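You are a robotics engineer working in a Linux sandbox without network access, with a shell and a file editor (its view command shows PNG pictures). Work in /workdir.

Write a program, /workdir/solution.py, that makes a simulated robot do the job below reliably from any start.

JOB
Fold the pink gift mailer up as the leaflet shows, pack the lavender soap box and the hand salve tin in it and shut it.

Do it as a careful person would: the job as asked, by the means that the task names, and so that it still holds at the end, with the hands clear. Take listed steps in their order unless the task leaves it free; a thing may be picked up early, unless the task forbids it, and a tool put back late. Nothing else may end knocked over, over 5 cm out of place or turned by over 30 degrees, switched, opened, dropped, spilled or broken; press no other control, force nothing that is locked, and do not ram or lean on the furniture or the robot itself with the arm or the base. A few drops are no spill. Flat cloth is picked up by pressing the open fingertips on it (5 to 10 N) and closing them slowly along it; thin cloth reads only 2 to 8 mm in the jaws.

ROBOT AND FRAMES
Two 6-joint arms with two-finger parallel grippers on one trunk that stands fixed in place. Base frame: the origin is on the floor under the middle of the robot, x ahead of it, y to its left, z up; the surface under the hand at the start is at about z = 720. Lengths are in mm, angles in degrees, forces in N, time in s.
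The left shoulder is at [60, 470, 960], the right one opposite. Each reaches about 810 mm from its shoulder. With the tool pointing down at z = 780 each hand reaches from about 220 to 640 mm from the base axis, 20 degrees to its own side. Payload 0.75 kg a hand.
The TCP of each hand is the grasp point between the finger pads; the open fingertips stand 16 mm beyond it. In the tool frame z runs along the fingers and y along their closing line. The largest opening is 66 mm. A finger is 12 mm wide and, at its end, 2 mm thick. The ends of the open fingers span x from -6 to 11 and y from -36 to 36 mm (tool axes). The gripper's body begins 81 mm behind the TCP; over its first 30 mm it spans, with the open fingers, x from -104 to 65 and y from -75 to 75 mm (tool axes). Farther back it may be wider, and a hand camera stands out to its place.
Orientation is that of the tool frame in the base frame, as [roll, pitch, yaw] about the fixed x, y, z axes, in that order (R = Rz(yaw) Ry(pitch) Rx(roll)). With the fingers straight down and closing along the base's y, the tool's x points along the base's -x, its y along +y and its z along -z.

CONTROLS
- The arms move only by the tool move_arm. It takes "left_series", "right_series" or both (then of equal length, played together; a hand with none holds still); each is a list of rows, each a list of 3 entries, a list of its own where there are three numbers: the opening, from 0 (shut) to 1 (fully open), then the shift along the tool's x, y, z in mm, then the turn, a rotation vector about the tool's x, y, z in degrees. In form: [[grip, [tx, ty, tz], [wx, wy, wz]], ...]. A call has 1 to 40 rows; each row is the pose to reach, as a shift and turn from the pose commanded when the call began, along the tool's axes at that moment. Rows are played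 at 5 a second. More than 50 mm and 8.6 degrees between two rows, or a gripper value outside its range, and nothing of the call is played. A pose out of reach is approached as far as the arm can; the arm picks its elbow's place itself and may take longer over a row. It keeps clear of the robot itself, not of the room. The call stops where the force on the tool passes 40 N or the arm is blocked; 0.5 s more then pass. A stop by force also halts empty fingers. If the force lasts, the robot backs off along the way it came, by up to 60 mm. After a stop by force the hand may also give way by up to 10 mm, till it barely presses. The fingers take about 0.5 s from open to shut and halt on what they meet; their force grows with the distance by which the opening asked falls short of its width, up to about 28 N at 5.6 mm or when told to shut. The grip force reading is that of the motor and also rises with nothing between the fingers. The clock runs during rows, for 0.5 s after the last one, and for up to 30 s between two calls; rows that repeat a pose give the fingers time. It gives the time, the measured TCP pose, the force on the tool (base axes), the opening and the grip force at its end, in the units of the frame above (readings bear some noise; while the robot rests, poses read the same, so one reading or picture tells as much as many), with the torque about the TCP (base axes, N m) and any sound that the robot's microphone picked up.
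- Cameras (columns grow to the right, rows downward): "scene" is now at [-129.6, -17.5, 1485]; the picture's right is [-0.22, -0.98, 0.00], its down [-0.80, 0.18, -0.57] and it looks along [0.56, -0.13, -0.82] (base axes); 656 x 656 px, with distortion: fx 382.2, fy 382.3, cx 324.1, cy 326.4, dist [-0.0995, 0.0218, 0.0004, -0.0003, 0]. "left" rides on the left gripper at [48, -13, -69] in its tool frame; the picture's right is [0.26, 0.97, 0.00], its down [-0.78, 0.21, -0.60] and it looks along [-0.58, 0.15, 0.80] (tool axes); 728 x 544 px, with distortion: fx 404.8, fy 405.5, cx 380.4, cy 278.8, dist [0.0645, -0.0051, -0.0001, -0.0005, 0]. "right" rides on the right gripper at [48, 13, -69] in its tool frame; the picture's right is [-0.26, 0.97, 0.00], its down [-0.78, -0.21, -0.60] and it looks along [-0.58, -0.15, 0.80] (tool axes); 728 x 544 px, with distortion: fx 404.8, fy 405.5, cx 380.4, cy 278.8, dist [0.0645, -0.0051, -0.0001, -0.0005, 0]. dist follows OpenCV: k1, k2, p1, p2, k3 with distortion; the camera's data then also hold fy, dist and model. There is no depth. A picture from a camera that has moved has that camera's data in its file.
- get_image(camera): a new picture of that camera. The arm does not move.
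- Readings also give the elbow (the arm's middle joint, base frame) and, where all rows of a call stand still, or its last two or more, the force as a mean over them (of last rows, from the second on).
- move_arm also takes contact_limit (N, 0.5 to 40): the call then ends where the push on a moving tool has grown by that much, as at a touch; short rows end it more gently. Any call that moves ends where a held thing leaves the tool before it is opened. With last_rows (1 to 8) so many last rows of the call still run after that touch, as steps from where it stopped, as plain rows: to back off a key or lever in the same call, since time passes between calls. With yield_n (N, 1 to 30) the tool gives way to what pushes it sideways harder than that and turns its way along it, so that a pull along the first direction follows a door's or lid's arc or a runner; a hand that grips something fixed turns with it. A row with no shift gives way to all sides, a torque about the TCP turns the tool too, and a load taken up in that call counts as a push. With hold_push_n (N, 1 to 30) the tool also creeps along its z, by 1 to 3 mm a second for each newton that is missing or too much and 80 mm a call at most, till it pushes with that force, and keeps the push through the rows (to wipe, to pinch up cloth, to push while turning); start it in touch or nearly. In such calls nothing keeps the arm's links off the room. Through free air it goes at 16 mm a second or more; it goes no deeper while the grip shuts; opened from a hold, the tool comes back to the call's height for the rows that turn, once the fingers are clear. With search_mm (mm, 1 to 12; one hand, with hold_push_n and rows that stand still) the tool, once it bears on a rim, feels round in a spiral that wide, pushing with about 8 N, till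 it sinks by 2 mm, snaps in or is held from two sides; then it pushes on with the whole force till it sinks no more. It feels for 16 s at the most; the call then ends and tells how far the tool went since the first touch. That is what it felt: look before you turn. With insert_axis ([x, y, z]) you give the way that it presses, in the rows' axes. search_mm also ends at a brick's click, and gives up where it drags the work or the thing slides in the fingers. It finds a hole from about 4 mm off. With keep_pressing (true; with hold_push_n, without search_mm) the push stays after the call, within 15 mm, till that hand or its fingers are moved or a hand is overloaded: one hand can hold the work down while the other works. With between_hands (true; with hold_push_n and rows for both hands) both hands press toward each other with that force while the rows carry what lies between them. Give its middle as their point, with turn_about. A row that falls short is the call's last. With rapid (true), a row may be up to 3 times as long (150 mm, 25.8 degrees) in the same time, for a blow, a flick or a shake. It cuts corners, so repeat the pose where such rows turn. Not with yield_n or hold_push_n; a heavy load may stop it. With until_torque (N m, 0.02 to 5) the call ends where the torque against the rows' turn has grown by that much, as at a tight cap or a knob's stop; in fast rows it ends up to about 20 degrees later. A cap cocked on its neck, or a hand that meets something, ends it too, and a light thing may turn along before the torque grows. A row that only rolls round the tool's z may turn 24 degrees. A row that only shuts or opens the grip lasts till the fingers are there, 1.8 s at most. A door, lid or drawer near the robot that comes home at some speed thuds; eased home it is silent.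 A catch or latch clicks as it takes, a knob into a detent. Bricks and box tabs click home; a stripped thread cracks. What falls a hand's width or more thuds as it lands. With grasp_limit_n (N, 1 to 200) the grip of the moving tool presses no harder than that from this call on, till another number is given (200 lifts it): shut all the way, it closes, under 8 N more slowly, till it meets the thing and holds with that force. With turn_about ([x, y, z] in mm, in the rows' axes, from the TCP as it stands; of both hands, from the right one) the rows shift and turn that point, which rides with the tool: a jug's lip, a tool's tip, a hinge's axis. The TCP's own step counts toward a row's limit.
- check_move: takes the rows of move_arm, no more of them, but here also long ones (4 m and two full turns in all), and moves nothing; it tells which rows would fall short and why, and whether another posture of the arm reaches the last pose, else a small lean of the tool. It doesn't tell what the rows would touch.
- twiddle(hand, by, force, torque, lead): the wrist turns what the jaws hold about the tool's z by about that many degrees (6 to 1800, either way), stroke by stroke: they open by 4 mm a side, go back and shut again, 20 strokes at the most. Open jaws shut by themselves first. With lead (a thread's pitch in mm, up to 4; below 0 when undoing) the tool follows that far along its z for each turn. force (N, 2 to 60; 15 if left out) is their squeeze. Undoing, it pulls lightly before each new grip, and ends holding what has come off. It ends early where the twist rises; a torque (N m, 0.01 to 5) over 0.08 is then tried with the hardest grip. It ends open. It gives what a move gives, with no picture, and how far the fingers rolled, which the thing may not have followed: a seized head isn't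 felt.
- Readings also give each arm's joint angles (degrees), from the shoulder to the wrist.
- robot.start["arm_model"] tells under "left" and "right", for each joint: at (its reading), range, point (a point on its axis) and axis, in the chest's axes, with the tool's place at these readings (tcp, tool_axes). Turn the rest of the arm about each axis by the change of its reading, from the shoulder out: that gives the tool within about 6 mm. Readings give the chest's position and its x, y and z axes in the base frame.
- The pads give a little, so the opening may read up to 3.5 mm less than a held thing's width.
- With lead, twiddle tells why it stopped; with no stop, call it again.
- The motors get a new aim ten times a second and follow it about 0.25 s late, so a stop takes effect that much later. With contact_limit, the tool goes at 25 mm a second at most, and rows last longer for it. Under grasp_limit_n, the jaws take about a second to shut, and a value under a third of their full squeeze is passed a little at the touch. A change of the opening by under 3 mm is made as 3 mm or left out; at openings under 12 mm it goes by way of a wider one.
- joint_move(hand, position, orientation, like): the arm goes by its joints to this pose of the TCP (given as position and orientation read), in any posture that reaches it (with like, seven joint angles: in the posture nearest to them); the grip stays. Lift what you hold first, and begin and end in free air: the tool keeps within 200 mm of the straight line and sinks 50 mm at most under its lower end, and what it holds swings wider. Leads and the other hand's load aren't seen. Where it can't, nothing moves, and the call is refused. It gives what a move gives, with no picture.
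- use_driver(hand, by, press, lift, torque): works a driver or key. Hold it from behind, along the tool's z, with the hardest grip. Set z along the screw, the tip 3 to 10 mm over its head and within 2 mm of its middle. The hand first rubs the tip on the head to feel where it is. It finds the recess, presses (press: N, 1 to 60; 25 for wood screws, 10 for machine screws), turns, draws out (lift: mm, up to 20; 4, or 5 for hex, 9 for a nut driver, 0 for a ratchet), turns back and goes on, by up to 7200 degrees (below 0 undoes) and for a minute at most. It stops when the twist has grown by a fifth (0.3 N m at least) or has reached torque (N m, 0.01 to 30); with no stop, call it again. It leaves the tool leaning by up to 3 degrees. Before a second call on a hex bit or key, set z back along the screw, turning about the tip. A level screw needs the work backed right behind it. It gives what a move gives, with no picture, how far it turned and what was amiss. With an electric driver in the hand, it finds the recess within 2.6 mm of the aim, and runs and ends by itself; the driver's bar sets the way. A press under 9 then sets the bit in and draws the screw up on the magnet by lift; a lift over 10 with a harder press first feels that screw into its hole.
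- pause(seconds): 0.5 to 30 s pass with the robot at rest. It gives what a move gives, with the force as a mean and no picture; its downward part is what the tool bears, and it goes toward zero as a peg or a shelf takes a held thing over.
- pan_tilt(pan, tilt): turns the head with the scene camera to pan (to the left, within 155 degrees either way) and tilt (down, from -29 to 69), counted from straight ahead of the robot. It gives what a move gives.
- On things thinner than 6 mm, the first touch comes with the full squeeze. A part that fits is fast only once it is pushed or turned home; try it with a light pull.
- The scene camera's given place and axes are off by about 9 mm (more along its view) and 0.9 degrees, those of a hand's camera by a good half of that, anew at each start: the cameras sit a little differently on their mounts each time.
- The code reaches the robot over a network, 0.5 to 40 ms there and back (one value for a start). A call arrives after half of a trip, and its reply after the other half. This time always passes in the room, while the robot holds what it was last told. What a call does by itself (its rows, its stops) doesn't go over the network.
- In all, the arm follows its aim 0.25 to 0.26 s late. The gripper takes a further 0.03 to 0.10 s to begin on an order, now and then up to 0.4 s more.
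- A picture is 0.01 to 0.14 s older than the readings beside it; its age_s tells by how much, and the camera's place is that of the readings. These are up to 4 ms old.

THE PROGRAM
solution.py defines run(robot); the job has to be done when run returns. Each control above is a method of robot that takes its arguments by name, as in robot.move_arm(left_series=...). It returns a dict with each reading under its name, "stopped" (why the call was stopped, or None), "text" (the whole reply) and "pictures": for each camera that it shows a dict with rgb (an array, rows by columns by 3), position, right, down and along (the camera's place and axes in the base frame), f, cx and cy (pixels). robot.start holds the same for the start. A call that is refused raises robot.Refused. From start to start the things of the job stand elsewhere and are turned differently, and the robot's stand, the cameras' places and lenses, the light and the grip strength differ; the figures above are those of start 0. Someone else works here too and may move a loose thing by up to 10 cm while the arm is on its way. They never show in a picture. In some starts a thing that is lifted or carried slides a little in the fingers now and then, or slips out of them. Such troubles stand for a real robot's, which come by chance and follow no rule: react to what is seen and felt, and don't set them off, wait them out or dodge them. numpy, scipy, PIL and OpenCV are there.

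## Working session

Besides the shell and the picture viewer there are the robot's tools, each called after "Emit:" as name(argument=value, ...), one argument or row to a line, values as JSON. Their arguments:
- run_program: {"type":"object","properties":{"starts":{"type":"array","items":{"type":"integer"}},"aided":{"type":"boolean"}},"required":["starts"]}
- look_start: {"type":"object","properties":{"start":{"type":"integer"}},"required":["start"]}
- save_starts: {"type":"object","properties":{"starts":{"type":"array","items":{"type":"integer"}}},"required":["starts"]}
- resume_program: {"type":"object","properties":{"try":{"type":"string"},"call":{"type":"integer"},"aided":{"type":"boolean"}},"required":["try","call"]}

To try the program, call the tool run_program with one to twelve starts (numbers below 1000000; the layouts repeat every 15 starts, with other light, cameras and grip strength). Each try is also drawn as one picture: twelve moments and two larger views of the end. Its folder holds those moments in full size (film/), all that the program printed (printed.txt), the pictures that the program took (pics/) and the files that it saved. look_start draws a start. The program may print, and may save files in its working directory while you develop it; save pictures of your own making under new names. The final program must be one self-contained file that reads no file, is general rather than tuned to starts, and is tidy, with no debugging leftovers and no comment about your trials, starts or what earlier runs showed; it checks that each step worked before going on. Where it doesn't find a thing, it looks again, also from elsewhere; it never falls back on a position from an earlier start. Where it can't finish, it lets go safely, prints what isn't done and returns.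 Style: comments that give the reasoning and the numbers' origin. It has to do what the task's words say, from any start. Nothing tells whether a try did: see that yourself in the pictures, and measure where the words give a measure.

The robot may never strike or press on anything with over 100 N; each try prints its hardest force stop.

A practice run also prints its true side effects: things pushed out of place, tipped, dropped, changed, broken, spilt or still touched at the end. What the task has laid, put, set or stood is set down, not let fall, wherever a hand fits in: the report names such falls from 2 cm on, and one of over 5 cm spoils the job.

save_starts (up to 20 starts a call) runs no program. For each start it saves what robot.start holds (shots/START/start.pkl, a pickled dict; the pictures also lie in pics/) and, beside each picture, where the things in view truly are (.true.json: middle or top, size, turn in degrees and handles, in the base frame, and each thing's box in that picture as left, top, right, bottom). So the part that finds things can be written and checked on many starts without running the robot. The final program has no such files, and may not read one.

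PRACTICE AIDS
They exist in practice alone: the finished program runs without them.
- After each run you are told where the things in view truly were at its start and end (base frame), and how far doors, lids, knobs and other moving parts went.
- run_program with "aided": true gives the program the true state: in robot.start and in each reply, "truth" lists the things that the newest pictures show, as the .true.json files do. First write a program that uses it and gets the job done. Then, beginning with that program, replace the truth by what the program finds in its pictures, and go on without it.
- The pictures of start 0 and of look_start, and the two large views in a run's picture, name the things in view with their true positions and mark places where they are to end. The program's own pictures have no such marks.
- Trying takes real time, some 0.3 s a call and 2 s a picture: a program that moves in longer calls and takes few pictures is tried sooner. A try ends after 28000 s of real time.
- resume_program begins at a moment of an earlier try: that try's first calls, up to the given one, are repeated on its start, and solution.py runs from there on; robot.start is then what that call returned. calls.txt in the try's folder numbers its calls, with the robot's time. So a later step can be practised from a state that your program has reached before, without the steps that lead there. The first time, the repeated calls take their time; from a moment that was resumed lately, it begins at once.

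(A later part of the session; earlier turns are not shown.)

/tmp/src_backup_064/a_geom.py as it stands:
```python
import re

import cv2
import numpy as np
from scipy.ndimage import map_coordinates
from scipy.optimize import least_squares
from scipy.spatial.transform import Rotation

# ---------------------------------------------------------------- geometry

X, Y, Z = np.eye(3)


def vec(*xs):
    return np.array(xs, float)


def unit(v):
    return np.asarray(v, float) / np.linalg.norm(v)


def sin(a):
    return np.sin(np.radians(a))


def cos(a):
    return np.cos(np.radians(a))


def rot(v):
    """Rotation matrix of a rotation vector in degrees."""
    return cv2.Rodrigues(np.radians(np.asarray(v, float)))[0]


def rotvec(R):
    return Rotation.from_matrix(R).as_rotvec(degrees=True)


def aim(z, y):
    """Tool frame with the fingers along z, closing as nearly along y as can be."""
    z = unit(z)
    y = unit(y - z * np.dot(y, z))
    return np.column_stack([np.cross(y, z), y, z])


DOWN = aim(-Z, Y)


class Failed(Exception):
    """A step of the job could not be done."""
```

```bash
cd /workdir && ls && ls src dev && wc -l src/* solution.py && cat dev/vlight2.py
```

```text
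dev
pics
runs
shots
solution.py
src
start0
dev:
avg.pkl
base.py
build.py
bundle.py
c1.py
c2.py
calfit.py
core.py
dry.py
e1.py
e10.py
e11.py
e12.py
e13.py
e14.py
e15.py
e16.py
e17.py
e18.py
e19.py
e2.py
e20.py
e21.py
e22.py
e23.py
e24.py
e25.py
e26.py
e27.py
e28.py
e3.py
e30.py
e31.py
e32.py
e4.py
e40.py
e41.py
e42.py
e43.py
e44.py
e45.py
e46.py
e47.py
e48.py
e5.py
e50.py
e51.py
e52.py
e53.py
e54.py
e55.py
e56.py
e6.py
e7.py
e8.py
e9.py
ed.py
errmodel.py
final.py
g_pack_old.txt
geo.py
harness.py
head.txt
k1.py
k2.py
k3.py
k4.py
k5.py
kin.py
lib.py
mont.py
o1.py
o2.py
rollbase.py
show.py
survey.pk
t1.py
v1.py
v10.py
v102.py
v2.py
v3.py
v4.py
v5.py
v6.py
v7.py
v8.py
v9.py
vburn.py
vis0.py
vlight.py
vlight2.py
w1.py
w2.py
w3.py

src:
a_geom.py
b_arm.py
c_vision.py
d_calib.py
e_job.py
f_fold.py
g_pack.py
h_run.py
    59 src/a_geom.py
   318 src/b_arm.py
   386 src/c_vision.py
    57 src/d_calib.py
    96 src/e_job.py
   501 src/f_fold.py
   278 src/g_pack.py
    45 src/h_run.py
  1709 solution.py
  3449 total
import sys,json,glob,pickle; import numpy as np, cv2
sys.path.insert(0,'/workdir'); import solution as S
from multiprocessing import Pool
def one(d):
    st=pickle.load(open(d+'/start.pkl','rb')); out=[]
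    v=S.View(st['pictures']['scene'],None,3); m=S.find_blank(v); good=m and S.fit_camera(v,m,(8,6,4,3,2,2)); ag=S.fit_mailer(v,m,{})[1] if m else 0
    for c in 'scene','right':
        tr=json.load(open(d+f'/pics/000_{c}.true.json')); tr=tr if isinstance(tr,list) else tr.get('things',tr); v=S.View(st['pictures'][c],None,3 if c=='scene' else 11)
        for g in S.SOAP,S.TIN:
            t=[t for t in tr if t['name']==g.name]; f=S.find_gift(v,g)
            if t:
                bx=[x for k,x in t[0].items() if 'box' in k][0]; cut=min(bx[0],bx[1])<3 or bx[2]>v.rgb.shape[1]-3 or bx[3]>v.rgb.shape[0]-3
                if f is None: out+=[] if cut else [f'{c} {g.colour} none']
                elif np.linalg.norm(f[0][:2]-t[0]['centre'][:2])>(35 if c=='scene' else 70): out.append(f'{c} {g.colour} off {(f[0]-t[0]["centre"]).round()}')
    return d[15:],good,round(ag,2),out
if __name__=='__main__':
    R=Pool(2).map(one,sorted(glob.glob('/workdir/shots/*')))
    print(sorted(R,key=lambda r:r[2])[:8]); print([(r[0],r[3]) for r in R if r[3]])
```

```bash
cd /workdir && cat src/g_pack.py
```

```text
# ---------------------------------------------------------------- packing and shutting


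class Packer(Folder):
    """Packs the gifts and shuts the lid."""

    def settle(self):
        """Finds the made-up box, and draws it to the packing place if it lies too far from there."""
        self.update()
        if not self.lies_at(PACK, 16, 6):
            self.hold_wall(self.right, PACK)
            self.go(self.right, (None, None, 0.35, 0), (self.right.goal[0] + 80 * Z,), (self.mailer.at(220, -30, 130),))
            self.update()

    def placing(self, lean):
        """The right hand's attitude in the box: it leans to the front, which keeps its body off the lid."""
        return self.tool((0, -sin(lean), cos(lean)), (1, 0, 0), (0, -1, 0))

    def seek(self, gift):
        """Looks for a gift on the table, then in the box, then with the hand's camera round the box."""
        arm, m = self.right, self.mailer
        found = find_gift(self.scene(), gift)
        if found is not None and np.abs(m.R.T @ (found[0] - m.at(0, 0)))[0] > 90:
            return found
        # With the fingers straight down the camera looks over the front wall, and the hand's body clears the lid.
        self.go(arm, (m.at(200, -35, 155), self.tool(Z, X, -Y), 1.0), (m.at(0, -35, 155),))
        found = find_gift(self.look(arm), gift)
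        self.go(arm, (m.at(200, -35, 155),))
        for target in (m.at(170, 0), vec(370, -350, TABLE), vec(270, -250, TABLE)) if found is None else ():
            view = self.look_at(arm, target, [attitude(arm, 10, 10, roll) for roll in (0, 40)])
            found = view and find_gift(view, gift)
            if found is not None:
                break
        check(found is not None, f"the {gift.name} is not to be seen")
        return found

    def is_packed(self, gift, centre, angle):
        """Whether a gift lies in its half of the box, clear of where the wings and the tuck come down."""
        m = self.mailer
        u, v, _ = m.R.T @ (centre - m.at(0, 0))
        skew = abs(cos(angle - m.yaw)) if gift.length > gift.width else 0
        half_u, half_v = (gift.width + skew * gift.length) / 2, (gift.length + skew * gift.width) / 2
        D(f"   {gift.name} at u {u:.1f} v {v:.1f} skew {skew:.2f}")
        return abs(u - gift.slot) < 24 and abs(u) + half_u < 77 and half_u - abs(u) < 12 and -51 < v - half_v and v + half_v < 60

    def grasp_pose(self, gift, centre, angle):
        """Across the gift's width, in the attitude that suits the arm best; the tips stay 8 mm off the floor."""
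        arm, m = self.right, self.mailer

        def ease(choice):
            """How far the joints stay from their ends, and the wrist from straight, on the way to the box."""
            lean, turn = choice
            R, q, least = rot(turn * Z) @ self.placing(lean), 1, 30
            way = between((centre + R @ vec(20, 0, -115), R), (centre, R), 6)
            for pose in way + between((centre, R), (m.at(190, 0, 50), self.placing(lean)), 12):
                q = arm.joints(*pose, q)
                if q is None or not clear_of_deck(*pose):
                    return -np.inf
                least = min(least, abs(q[4]), *(q - LOW), *(HIGH - q))
            # The greater lean leaves the hand more room in the box.
            return least - 0.05 * abs((turn + 180) % 360 - 180) + 2 * lean * (least > 12)

        in_box = np.abs(m.R.T @ (centre - m.at(0, 0)))[0] < 90
        if gift.length > gift.width:
            turns = [(angle - m.yaw) % 180 - 90, (angle - m.yaw) % 180 + 90][:2 - in_box]
        else:
            turns = [0] if in_box else range(0, 360, 30)
        lean, turn = max(((lean, turn) for lean in (31, 22) for turn in turns), key=ease)
        return centre + 8 * Z, rot(turn * Z) @ self.placing(lean)

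    def pick(self, gift, centre, angle):
        arm = self.right
        # The gift is looked at again from just above, till it lies where the hand was aimed.
        for _ in range(3):
            tip, R = self.grasp_pose(gift, centre, angle)
            self.play({arm: self.reach(arm, tip + R @ vec(15, 0, -85), R, 1.0, 30 * Z)})
            found = find_gift(self.look(arm), gift)
            check(found is not None, f"the {gift.name} is gone from where it was seen")
            shift = np.linalg.norm(found[0] - centre)
            centre, angle = found
            D(f"   {gift.name} shift {shift:.1f}", centre, round(angle))
            if shift < 15:
                break
        tip, R = self.grasp_pose(gift, centre, angle)
        self.go(arm, (tip - 35 * R[:, 2], R), (tip,), step=15)
        T(self, "at", arm)
        # 8 N hold ten times its weight and do not dent a carton.
        self.go(arm, (None, None, 0.0), (), (), (), grasp_limit_n=8)
        T(self, "gripped", arm)
        check(abs(arm.width - gift.width) < 5, f"the fingers missed the {gift.name}")
        return arm.pose()[0][2] - FOOT

    def put_in(self, gift, height):
        """Carries the held gift, low while it can, and sets it down in the box; height is the tips' above its foot."""
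        arm, m = self.right, self.mailer
        lean = np.degrees(np.arccos(-arm.goal[1][2, 2]))
        # Along v the hand has a centimetre of play, between the front wall at its fingers and the lid at its body.
        spot, R = m.at(gift.slot, np.interp(lean, (22, 31), (-5, 11)), CARD + height), self.placing(lean)
        in_box = np.abs(m.R.T @ (arm.goal[0] - m.at(0, 0)))[0] < 90
        # The arm sags by 7 mm out here, which leaves the gift 10 mm over the wall.
        over_wall = [(m.at(190, 0, 45 + height), R), (m.at(150, 0, 85 + height),), (m.at(gift.slot, 0, 85 + height),)]
        self.go(arm, (arm.goal[0] + 25 * Z,), *[] if in_box else over_wall, step=25)
        T(self, "over", arm)
        if arm.width > gift.width - 8:
            self.go(arm, (spot + 30 * Z, R), (spot + 8 * Z,), step=15)
            self.go(arm, (spot, None, None, -2 * Z), (), step=3)
            T(self, "down", arm)
        # The fingers open only a little, since the other gift may lie beside them.
        spot = arm.pose()[0] - m.way(np.sign(gift.slot), 0, 0) * 2
        self.go(arm, (spot, None, (gift.width + 7) / OPENING, 0), (vec(*spot[:2], TABLE + 100),), step=15, grasp_limit_n=200)
        self.go(arm, (m.at(200, -20, 130),))

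    def pack(self, gift):
        self.go_home(self.left)
        for _ in range(4):
            self.settle()
            found = self.seek(gift)
            if self.is_packed(gift, *found):
                return
            self.put_in(gift, self.pick(gift, *found))
        raise Failed(f"the {gift.name} does not lie in the box")

    def beside(self, arm, lean, camera):
        """Fingers that point at the lid's edge from the side, one before it and one behind."""
        return self.tool((-arm.side * cos(lean), 0, sin(lean)), (0, 1, 0), (0, 0, camera))

    def pinch_tuck(self, arm):
        m = self.mailer
        # Where the tuck points at the robot, the hand must not lean the same way, or it would meet the deck.
        ahead = m.folds["lid"] + m.folds["tuck"]
        R = rot(ahead * m.R @ X) @ self.beside(arm, 25 - 0.3 * ahead, 1)
        self.play({arm: self.reach(arm, m.on("tuck", -60 * arm.side, 277, CARD / 2), R, 0.6, -90 * R[:, 2])})
        self.go(arm, (None, None, 0.0), (), ())
        T(self, "pinched", arm)
        check(arm.width > 1, "the fingers missed the tuck")

    def unpinch(self, arm):
        self.go(arm, (None, None, None, 0), (None, None, 0.5), (arm.goal[0] - 130 * arm.goal[1][:, 2],))

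    def fold_wing(self, arm):
        """While the other hand holds the lid, one finger folds a wing right over and squeezes it against the other."""
        s, other, wing = -arm.side, self.other(arm), arm.name + " wing"
        self.settle()
        self.go_home(*self.arms)
        self.pinch_tuck(other)
        self.go(other, (None, None, None, -8 * Z))
        self.update()
        m, R = self.mailer, self.beside(arm, 15, -1)
        A, t = m.frame("lid")
        hinge, o, n = t + A @ vec(81.7 * s, 190, CARD / 2), s * A[:, 0], A[:, 2]
        off = m.way(s, 0, 0.2) * 60

        def at(along, ahead, opening, force=2.0):
            """The front fingertip so far out from the crease and before the lid."""
            normal = unit(n * along - o * ahead)
            return hinge + along * o + (ahead - opening / 2) * n, R, opening / OPENING, force * normal

        self.play({arm: self.reach(arm, *at(36, -22, 10)[:3], off)})
        sweep = (36, 0, 25), (36, 18, 42), (32, 37, 58), (18, 46, 64), (2, 48, 64), (-20, 43, 56), (-35, 26, 34)
        # Squeezed flat on the lid, the wing comes to rest at 90 degrees.
        self.go(arm, *[at(*k) for k in sweep], (hinge - 36 * o + n * CARD / 2, None, 0.0, 0), (), step=10)
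        T(self, f"{wing} squeezed", arm, expect={wing: 178})
        layers = arm.width
        self.go(arm, at(-33, 30, 45, 0), at(-15, 47, 64, 0), at(10, 48, 64, 0), at(30, 45, 64, 0), step=12)
        self.go(arm, (arm.goal[0] + 2 * off,))
        self.unpinch(other)
        # Lid and wing together read 6 mm, the lid alone 2.
        check(layers > 4, f"the fingers missed the {wing}")
        self.expect({wing: 90})
        check(self.update({wing: (90, 0)})[wing] > 60, f"the {wing} is not folded in")
        self.expect({wing: 90})

    def bend_by_tuck(self, panel, to, rest):
        """Takes the tuck between the fingers, bends its own crease or the lid's to an angle and eases it to its rest."""
        arm, m = self.right, self.mailer
        self.pinch_tuck(arm)
        A, t = m.frame("tuck")
        spot, R = A.T @ (arm.goal[0] - t), A.T @ arm.goal[1]

        def at(angle):
            A, t = m.folded({panel: angle}).frame("tuck")
            return t + A @ spot, A @ R

        self.go(arm, *map(at, np.linspace(m.folds[panel], to, 11)), turn=5)
        T(self, "bent", arm, expect={panel: to})
        self.call("pause", seconds=6)
        self.go(arm, *map(at, np.linspace(to, rest, 5)))
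        self.unpinch(arm)
        self.go(arm, (m.at(200, 20, 240),))
        self.expect({panel: rest})

    def lid_hand(self, tilt):
        """The right hand's attitude astride the lid, and the way from its back finger to its front one."""
        lean = np.interp(tilt, (-48, 0, 20), (60, 25, 14))
        R = self.tool((sin(lean), -cos(lean) * sin(tilt), cos(lean) * cos(tilt)), (0, cos(tilt), sin(tilt)), (-1, 0, 0))
        return R, self.mailer.way(0, -cos(tilt), -sin(tilt))

    def lid_push(self, angle, tilt, v=220, opening=OPENING, gap=0.0, force=1.0):
        """The stop with the back fingertip on the lid, which is folded to this angle."""
        R, ahead = self.lid_hand(tilt)
        A, t = self.mailer.folded({"lid": angle}).frame("lid")
        back = t + A @ vec(0, v, -gap - 6 * abs(A[:, 2] @ R[:, 0]))
        return back + ahead * opening / 2, R, opening / OPENING, force * A[:, 2]

    def ridge_pinch(self, angle, fold, down=0.0):
        """The stop with one fingertip on the lid and one on the tuck, so that the opening sets the fold between them."""
        R, ahead = self.lid_hand(min(angle + fold / 2 - 90, 18))
        m = self.mailer.folded({"lid": angle, "tuck": fold})
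        front, n = m.on("tuck", 0, 269), m.frame("lid")[0][:, 2]
        opening = (front - m.on("lid", 0, 200)) @ n / (ahead @ n)
        force = np.interp(fold, (60, 100), (0.5, 2.2)) * m.frame("tuck")[0][:, 2] - down * Z
        return front - ahead * opening / 2, R, opening / OPENING, force

    def find_lid(self):
        """How far the lid is down. From the front, ajar looks like shut, so a hand's camera looks from the side."""
        folds = self.mailer.folds
        self.update({"tuck, lid": [(folds["tuck"], folds["lid"]), (56, 25), (56, 0)]})
        m = self.mailer
        view = self.look_at(self.right, m.at(40, 0, 70), [attitude(self.right, 35, 0, roll) for roll in (90, 60)])
        check(view is not None, "the lid cannot be looked at")
        # A lid whose tuck has missed the box springs back to under 65 degrees.
        self.mailer = likeliest(view, m, [{"tuck": 56 if angle < 65 else 90, "lid": angle}
                                          for angle in (0, 15, 30, 40, 45, 50, 55, 60, 70, 80, 90)])
        D("   lid", self.mailer.folds["lid"])
        return self.mailer.folds["lid"]

    def tuck_in(self):
        """Brings the lid down to 78 degrees, with the tuck inside the front wall."""
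        arm = self.right
        if self.mailer.folds["lid"] > 30:
            # The fingers can fold the tuck only while the lid springs against them, so it is bent open again.
            self.bend_by_tuck("lid", -15, 20)
        if self.mailer.folds["tuck"] < 35:
            # Folded to 100 degrees only, the tuck rests at 56; its spring against the front wall keeps the lid shut.
            self.bend_by_tuck("tuck", 100, 58)
            check(self.update({"tuck": (56, 0)})["tuck"] > 35, "the tuck is not folded")
        mark(self, "flaps")
        self.play({arm: self.reach(arm, *self.lid_push(0, -48, gap=8)[:3], self.mailer.way(0.3, 0.5, 0.8) * 70)})
        self.expect({"lid": 48})
        self.go(arm, *[self.lid_push(a, a - 50) for a in (0, 10, 20, 30, 40, 48)], step=6)
        T(self, "lid 48", arm, self.left, expect={"lid": 48})
        # The tuck's edge clears the front wall only if it is folded past 110 degrees while the lid passes 60.
        self.go(arm, *[self.ridge_pinch(48, a) for a in (60, 70, 80, 90, 97, 104, 111, 118)], step=5)
        T(self, "tuck 118", arm, expect={"lid": 48, "tuck": 118})
        # The ridge between lid and tuck wedges the fingers upward with about 3 N.
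        self.go(arm, *[self.ridge_pinch(*k) for k in ((54, 118, 1), (60, 118, 2), (65, 116, 3), (70, 112, 3))], step=5)
        T(self, "in", arm, expect={"lid": 70, "tuck": 112})
        # The fingers open bit by bit, or the lid would rise and let the tuck out again.
        self.go(arm, self.lid_push(73, 14, 195, 52, force=2.5), self.lid_push(78, 12, 195, 57, force=2), step=6)
        T(self, "78", arm, expect={"lid": 78, "tuck": 95})

    def shut(self):
        arm, other = self.right, self.left
        # A lid that has been moved before is in the way of a hold on the wall, and may have come to rest anywhere.
        if self.mailer.folds["lid"]:
            self.find_lid()
            self.go_home(arm)
        else:
            self.settle()
        # The left hand's open fingers hold the box down by the outer edge of its left wall, clear of the lid.
        R = self.tool((-sin(35), 0, cos(35)), (0, 1, 0), (1, 0, 1))
        self.press(other, -94.5, -18, R, 1.0, 15, w=65.8 - 6 * sin(35))
        if self.update()["lid"] < 65:
            self.tuck_in()
        else:
            self.play({arm: self.reach(arm, *self.lid_push(70, 10, 195)[:3], 50 * Z)})
        self.go(arm, *[self.lid_push(a, 10, 195) for a in (83, 88)], step=6)
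        self.go(arm, self.lid_push(90, 10, 195, force=4), ())
        T(self, "press", arm, expect={"lid": 90, "tuck": 90})
        # Time lets the lid's crease creep, so that it springs back the less.
        self.call("pause", seconds=10)
        self.let_go(arm, (arm.goal[0] + 60 * Z,), (arm.goal[0] + self.mailer.way(1, 0, 0.5) * 170,))
        self.leave_flap(other)
        self.go_home(other)
        self.expect({"lid": 90, "tuck": 90})
        check(self.find_lid() > 85, "the lid does not stay shut")
```

```bash
cd /workdir && cat src/a_geom.py src/b_arm.py
```

```text
import re
from collections import namedtuple
from contextlib import suppress

import cv2
import numpy as np
from scipy.ndimage import map_coordinates
from scipy.optimize import least_squares
from scipy.spatial.transform import Rotation

# ---------------------------------------------------------------- geometry

X, Y, Z = np.eye(3)


def vec(*xs):
    return np.array(xs, float)


def unit(v):
    return np.asarray(v, float) / np.linalg.norm(v)


def sin(a):
    return np.sin(np.radians(a))


def cos(a):
    return np.cos(np.radians(a))


def rot(v):
    """Rotation matrix of a rotation vector in degrees."""
    return cv2.Rodrigues(np.radians(np.asarray(v, float)))[0]


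def rotvec(R):
    return Rotation.from_matrix(R).as_rotvec(degrees=True)


def aim(z, y):
    """Tool frame with the fingers along z, closing as nearly along y as can be."""
    z = unit(z)
    y = unit(y - z * np.dot(y, z))
    return np.column_stack([np.cross(y, z), y, z])


DOWN = aim(-Z, Y)


class Failed(Exception):
    """A step of the job could not be done."""


def check(holds, otherwise):
    if not holds:
        raise Failed(otherwise)


# ---------------------------------------------------------------- the arms

# Link lengths and joint ranges are those of robot.start["arm_model"].
UPPER = vec(60, 0, 300)
FOREARM = 300.0
HAND = 199.8
# The ranges are cut by 1.5 degrees for the friction's lead, and the elbow's short of the stretched arm.
LOW, HIGH = vec(-173.5, -102.5, 20, -173.5, -103.5, -173.5), vec(173.5, 68.5, 176.5, 173.5, 124.5, 173.5)
FLANGE = np.array([[0, 0, 1], [0, 1, 0], [-1, 0, 0]], float)
# Friction leaves each joint this far (degrees) behind its aim, whichever way it last moved: so much
# when it bears nothing, and so much more for each N m.
BAND = vec(0.27, 0.1, 0.09, 0.22, 0.13, 0.42)
BAND_LOADED = vec(0, 0.097, 0.155, 0.15, 0.18, 0)
# Degrees by which each joint sags for each N m of the arm's own weight.
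SAG = vec(0, 0.165, 0.155, 0.6, 0.6, 0)
# Degrees by which each joint gives for each N m that a push on the fingers puts on it.
GIVE = vec(1.2, 0.24, 0.26, 1.5, 1.3, 1.5)
OPENING = 66.0
# Middle of the fingers' ends in the tool frame.
TIP = vec(2.5, 0, 16)


class Arm:
    """Kinematics of one arm, with the errors of its readings that calibration finds."""

    def __init__(self, name, reading):
        self.name = name
        self.side = 1.0 if name == "left" else -1.0
        self.shoulder = vec(60, 470 * self.side, 960)
        self.home = vec(330, 300 * self.side, 930)
        # Errors: joint zeros (6), shift (3) and lean (2) of the stand, shift and turn of the camera (6).
        self.errors = np.zeros(17)
        self.grip = 1.0
        self.way = np.zeros(6)
        self.push = np.zeros(3)
        self.bearing = np.zeros(3)
        self.read(reading)
        self.command = self.nominal(self.q)
        self.goal = self.pose()
        picture = reading["pictures"][name]
        p, R = self.command
        self.mount = R.T @ (picture["position"] - p), R.T @ axes_of(picture)

    def read(self, reading):
        # The pose is given more finely than the joint angles, so they are worked back from it.
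        near = np.array(reading[self.name + "_joint angles"], float)[[0, 1, 3, 4, 5, 6]]
        R = Rotation.from_euler("xyz", reading[self.name + "_orientation"], degrees=True).as_matrix()
        q = self.solve(np.array(reading[self.name + "_position"], float), R, near)
        self.q = near if q is None else q
        self.width = reading[self.name + "_gripper_width"]
        self.force = np.array(reading[self.name + "_wrist_force"], float)

    def nominal(self, q):
        s = self.side
        upper = rot(-s * q[0] * Z) @ rot(q[1] * Y)
        fore = upper @ rot((q[2] - 90) * Y)
        hand = fore @ rot(-s * q[3] * X) @ rot(q[4] * Y) @ rot(-s * q[5] * X)
        return self.shoulder + upper @ UPPER + fore[:, 0] * FOREARM + hand[:, 0] * HAND, hand @ FLANGE

    def solve(self, p, R, near):
        """Joint angles for a pose as read (elbow up), or None where it is out of reach.

        near: joint angles to keep close to, or the sign that the wrist's bend shall have."""
        s = self.side
        d = p - HAND * R[:, 2] - self.shoulder
        far, upper = np.linalg.norm(d), np.linalg.norm(UPPER)
        if far >= upper + FOREARM:
            return None
        crook = np.degrees(np.arctan2(UPPER[0], UPPER[2]))
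        at_shoulder = np.degrees(np.arccos((upper**2 + far**2 - FOREARM**2) / (2 * upper * far)))
        at_elbow = np.degrees(np.arccos((upper**2 + FOREARM**2 - far**2) / (2 * upper * FOREARM)))
        q0 = -s * np.degrees(np.arctan2(d[1], d[0]))
        q1 = 90 - np.degrees(np.arcsin(d[2] / far)) - at_shoulder - crook
        q2 = 180 + crook - at_elbow
        M = (rot(-s * q0 * Z) @ rot((q1 + q2 - 90) * Y)).T @ R @ FLANGE.T
        a, b, c = np.degrees([np.arctan2(M[1, 0], -M[2, 0]), np.arccos(np.clip(M[0, 0], -1, 1)),
                              np.arctan2(M[0, 1], M[0, 2])])
        both = [vec(q0, q1, q2, -s * a, b, -s * c),
                vec(q0, q1, q2, -s * a % 360 - 180, -b, -s * c % 360 - 180)]
        if np.isscalar(near):
            return both[int(near < 0)]
        return min((near + (q - near + 180) % 360 - 180 for q in both), key=lambda q: np.abs(q - near).sum())

    def pose(self, q=None, errors=None):
        """Where the fingertips' middle truly is, and the tool's axes."""
        e = self.errors if errors is None else errors
        p, R = self.nominal((self.q if q is None else q) + e[:6])
        lean = rot([e[9], e[10], 0])
        return self.shoulder + e[6:9] + lean @ (p + R @ TIP - self.shoulder), lean @ R

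    def joints(self, tip, R, near):
        """The joint readings at which the fingertips truly are at this pose, or None."""
        e = self.errors
        back = rot([e[9], e[10], 0]).T
        q = self.solve(self.shoulder + back @ (tip - R @ TIP - self.shoulder - e[6:9]), back @ R, near)
        return q - e[:6] if q is not None and (q - e[:6] > LOW).all() and (q - e[:6] < HIGH).all() else None

    def joints_or_lean(self, tip, R, near):
        """As joints; at the edge of its reach the hand may lean by up to 8 degrees to get the fingertips there."""
        q = self.joints(tip, R, near)
        if q is not None:
            return q

        def misses(q):
            p, A = self.pose(q)
            return np.r_[p - tip, rotvec(A @ R.T) / 8]

        for start in self.solve(tip - R @ TIP, R, near), self.q if np.isscalar(near) else near:
            if start is not None:
                fit = least_squares(misses, np.clip(start, LOW, HIGH), bounds=(LOW, HIGH), max_nfev=30)
                if np.linalg.norm(fit.fun) < 1:
                    return fit.x
        raise Failed(f"the {self.name} hand cannot reach {np.round(tip)}")

    def goal_joints(self):
        with suppress(Failed):
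            return self.joints_or_lean(*self.goal, self.q)
        return self.q

    def camera(self, q=None, errors=None):
        e = self.errors if errors is None else errors
        tip, R = self.pose(q, e)
        return tip + R @ (self.mount[0] + e[11:14] - TIP), R @ rot(e[14:17]) @ self.mount[1]

    def torques(self, q, push):
        """Torques on the joints (N m): from the arm's weight, and from a force that pushes the fingertips."""
        s = self.side
        upper = rot(-s * q[0] * Z) @ rot(q[1] * Y)
        fore = upper @ rot((q[2] - 90) * Y)
        p, R = self.nominal(q)
        elbow, wrist = self.shoulder + upper @ UPPER, p - HAND * R[:, 2]
        pivots = np.array([self.shoulder, self.shoulder, elbow, wrist, wrist, wrist])
        axes = np.array([-s * Z, upper[:, 1], upper[:, 1], -s * fore[:, 0], (fore @ rot(-s * q[3] * X))[:, 1],
                         -s * R[:, 2]])

        def of(force, at, joints):
            return 1e-3 * (np.cross(at - pivots, force) * axes).sum(1) * (np.arange(6) < joints)

        # Masses of the maker's links: upper arm, forearm, wrist and gripper.
        weight = (of(-7.75 * Z, 0.3 * self.shoulder + 0.7 * elbow, 2) + of(-7.16 * Z, 0.37 * elbow + 0.63 * wrist, 3)
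                  + of(-1.13 * Z, wrist + 45 * R[:, 2], 5) + of(-5.89 * Z, p + R @ vec(-12, 0, -100), 6))
        return weight, of(push, p + R @ (TIP + self.bearing), 6)

    def lead(self, q, force):
        """How far the aim must lie from q for the arm to come to rest at q, pressing with this force."""
        weight, push = self.torques(q, -force)
        return self.way * (BAND + BAND_LOADED * np.abs(weight + push)) - SAG * weight - GIVE * push

    def row(self, q, grip):
        p0, R0 = self.command
        p, R = self.nominal(q)
        return [float(np.clip(grip, 0, 1)), (R0.T @ (p - p0)).tolist(), rotvec(R0.T @ R).tolist()]

    def aims(self, path):
        """Joint aims for a path of true poses, each led by the friction band."""
        near, out = self.goal_joints(), []
        for tip, R, grip, force in path:
            q = self.joints_or_lean(tip, R, near)
            # The lead changes sides over 0.25 degrees of travel, so that a joint that stands is left alone.
            self.way = np.clip(self.way + (q - near) / 0.125, -1, 1)
            out.append((q + self.lead(q, force), grip))
            near = q
        return out


def between(a, b, n):
    """n poses on the straight way from pose a to pose b, b being the last."""
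    turn = rotvec(a[1].T @ b[1])
    return [(a[0] + (b[0] - a[0]) * k / n, a[1] @ rot(turn * k / n)) for k in range(1, n + 1)]


def rows_for(a, b, step, turn):
    return max(1, int(np.ceil(max(np.linalg.norm(b[0] - a[0]) / step,
                                  np.linalg.norm(rotvec(a[1].T @ b[1])) / turn))))


class Hands:
    """Moves both arms along paths of true fingertip poses."""

    def __init__(self, robot):
        self.robot = robot
        self.left, self.right = self.arms = Arm("left", robot.start), Arm("right", robot.start)
        self.reply, self.clicks = robot.start, 0
        for arm in self.arms:
            self.set_joints(arm, arm.q)

    def ask(self, control, **arguments):
        try:
            reply = getattr(self.robot, control)(**arguments)
        except self.robot.Refused as why:
            raise Failed(f"{control} was refused: {why}") from None
        self.clicks += sum(line.count("click") for line in reply["text"].splitlines() if line.startswith("heard"))
        return reply

    def call(self, control, **arguments):
        self.reply = self.ask(control, **arguments)
        for arm in self.arms:
            arm.read(self.reply)

    def set_joints(self, arm, q):
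        """Joint move: it can bend the wrist the other way, and it fixes the commanded pose, which is never told."""
        p, R = arm.nominal(q)
        self.call("joint_move", hand=arm.name, position=p.tolist(), like=np.insert(q, 2, 0).tolist(),
                  orientation=Rotation.from_matrix(R).as_euler("xyz", degrees=True).tolist())
        arm.aimed, arm.command = q, (p, R)

    def send(self, aims, **options):
        """Plays joint aims (with the grip) for one or both arms; steps too long for a row are split."""
        last = {arm: arm.aimed for arm in aims}
        rows = {arm: [] for arm in aims}
        for k in range(max(len(a) for a in aims.values())):
            now = {arm: a[min(k, len(a) - 1)] for arm, a in aims.items()}
            # No joint turns by over 12 degrees a row, or the hand would stray from its path.
            n = max(max(rows_for(arm.nominal(last[arm]), arm.nominal(q), 47, 8.2), int(np.abs(q - last[arm]).max() / 12) + 1)
                    for arm, (q, _) in now.items())
            for arm, (q, grip) in now.items():
                rows[arm] += [(last[arm] + (q - last[arm]) * i / n, grip) for i in range(1, n + 1)]
                last[arm] = q
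        done, count = 0, max(map(len, rows.values()))
        while done < count:
            series = {arm.name + "_series": [arm.row(*r) for r in a[done:done + 40]] for arm, a in rows.items()}
            self.call("move_arm", **series, **options)
            why = self.reply["stopped"]
            row = re.search(r"row (\d+)", why or "")
            done = min(done + (int(row[1]) if row else 40), count)
            short = [arm for arm in aims if f"{arm.name} hand out of reach" in self.reply["text"]]
            # Card that slides out from between the fingers counts as a lost hold, but is no reason to stop.
            failed = short or why and "left the tool" not in why
            for arm, a in rows.items():
                arm.aimed, arm.grip = a[done - 1]
                arm.command = arm.nominal(arm.aimed)
            # A stop leaves the commanded poses of both hands unknown by a centimetre or so, so they are set anew.
            for arm in self.arms if why or short else ():
                if failed:
                    self.set_joints(arm, arm.q + arm.lead(arm.q, np.zeros(3)))
                    arm.goal, arm.push = arm.pose(), np.zeros(3)
                else:
                    self.set_joints(arm, arm.aimed)
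            if failed:
                raise Failed("a move was stopped: " + (why or "out of reach"))

    def play(self, paths, **options):
        """paths: for each arm a list of (tip, axes, grip), one a row."""
        aims = {arm: arm.aims(path) for arm, path in paths.items()}
        for arm, path in paths.items():
            arm.goal, arm.push = path[-1][:2], path[-1][3]
        self.send(aims, **options)

    def path(self, arm, stops, step=35.0, turn=7.0):
        """Rows through stops (tip, axes, grip, force to press with); None keeps what went before."""
        out, pose, grip, push = [], arm.goal, arm.grip, arm.push
        for stop in stops:
            tip, R, g, f = (tuple(stop) + (None,) * 4)[:4]
            to = (pose[0] if tip is None else np.asarray(tip, float), pose[1] if R is None else R)
            f = push if f is None else f * np.ones(3)
            n = max(rows_for(pose, to, step, turn), int(np.linalg.norm(f - push) / 5))
            if g is not None and abs(g - grip) > 0.05:
                n = max(n, 3)
            grip = grip if g is None else g
            out += [(p, A, grip, push + (f - push) * (k + 1) / n) for k, (p, A) in enumerate(between(pose, to, n))]
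            pose, push = to, f
        return out

    def go(self, arm, *stops, step=35.0, turn=7.0, **options):
        self.play({arm: self.path(arm, stops, step, turn)}, **options)

    def both(self, left, right, step=35.0, turn=7.0):
        self.play({arm: self.path(arm, stops, step, turn) for arm, stops in zip(self.arms, (left, right))})

    def by_joints(self, arm, end, grip):
        """Rows that turn each joint evenly, and so never leave the joints' ranges."""
        start = arm.goal_joints()
        n = int(np.abs(end - start).max() / 7) + 1
        return [(*arm.pose(start + (end - start) * k / n), grip, np.zeros(3)) for k in range(1, n + 1)]

    def swing(self, arm, tip, R, grip):
        return self.by_joints(arm, arm.joints_or_lean(tip, R, np.sign(arm.q[4])), grip)

    def reach(self, arm, tip, R, grip, off):
        """Rows that swing the hand to tip + off, then go straight on to tip."""
        rows = self.swing(arm, tip + off, R, grip)
        straight = between(rows[-1], (tip, R), rows_for(rows[-1], (tip, R), 25, 7))
        return rows + [(p, A, grip, np.zeros(3)) for p, A in straight]

    def bend_wrist(self, arm, sign):
        """Bends the wrist the way that sign tells, high up at the arm's home; rows cannot take it through straight."""
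        if np.sign(arm.q[4]) != sign:
            q = np.r_[arm.joints(arm.home, DOWN, 1)[:3], 0, -15 * sign, 0]
            self.play({arm: self.by_joints(arm, q, arm.grip)})
            q[4] *= -1
            self.set_joints(arm, q)
            arm.goal = arm.pose(q)

    def let_go(self, arm, *stops):
        """Ends a press, lifts off and goes on through stops."""
        self.go(arm, (None, None, None, 0), (arm.goal[0] + 10 * Z,), *stops)

    def go_home(self, *arms):
        """Takes hands out to the sides, clear of the mailer and of the scene camera's view of it."""
        for arm in arms:
            self.bend_wrist(arm, 1)
        self.play({arm: self.swing(arm, arm.home, DOWN, 1.0) for arm in arms})

    def withdraw(self):
        """Lets go of whatever the hands touch, wherever a step broke off, and takes them home."""
        for arm in self.arms:
            arm.bearing = np.zeros(3)
            tip, R = arm.goal = arm.pose()
            # Sprung card would carry the box along on half open fingers, so they open as far as the table lets them.
            room = 2 * (tip[2] - TABLE) / max(abs(R[2, 1]), 0.05)
            stops = [(tip, R, min(max(room, arm.width + 8), OPENING) / OPENING, 0), (tip - 40 * R[:, 2] + 15 * Z,),
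                     (tip - 40 * R[:, 2] + 70 * Z,), (tip - 40 * R[:, 2] + vec(0, 110 * arm.side, 80),)]
            for stop in stops if abs(tip[1]) < 280 or tip[2] < 850 else ():
                # A stop that is out of reach is left out; the others still lead away from the work.
                with suppress(Failed):
                    self.go(arm, stop, grasp_limit_n=200)
        self.go_home(*self.arms)
```

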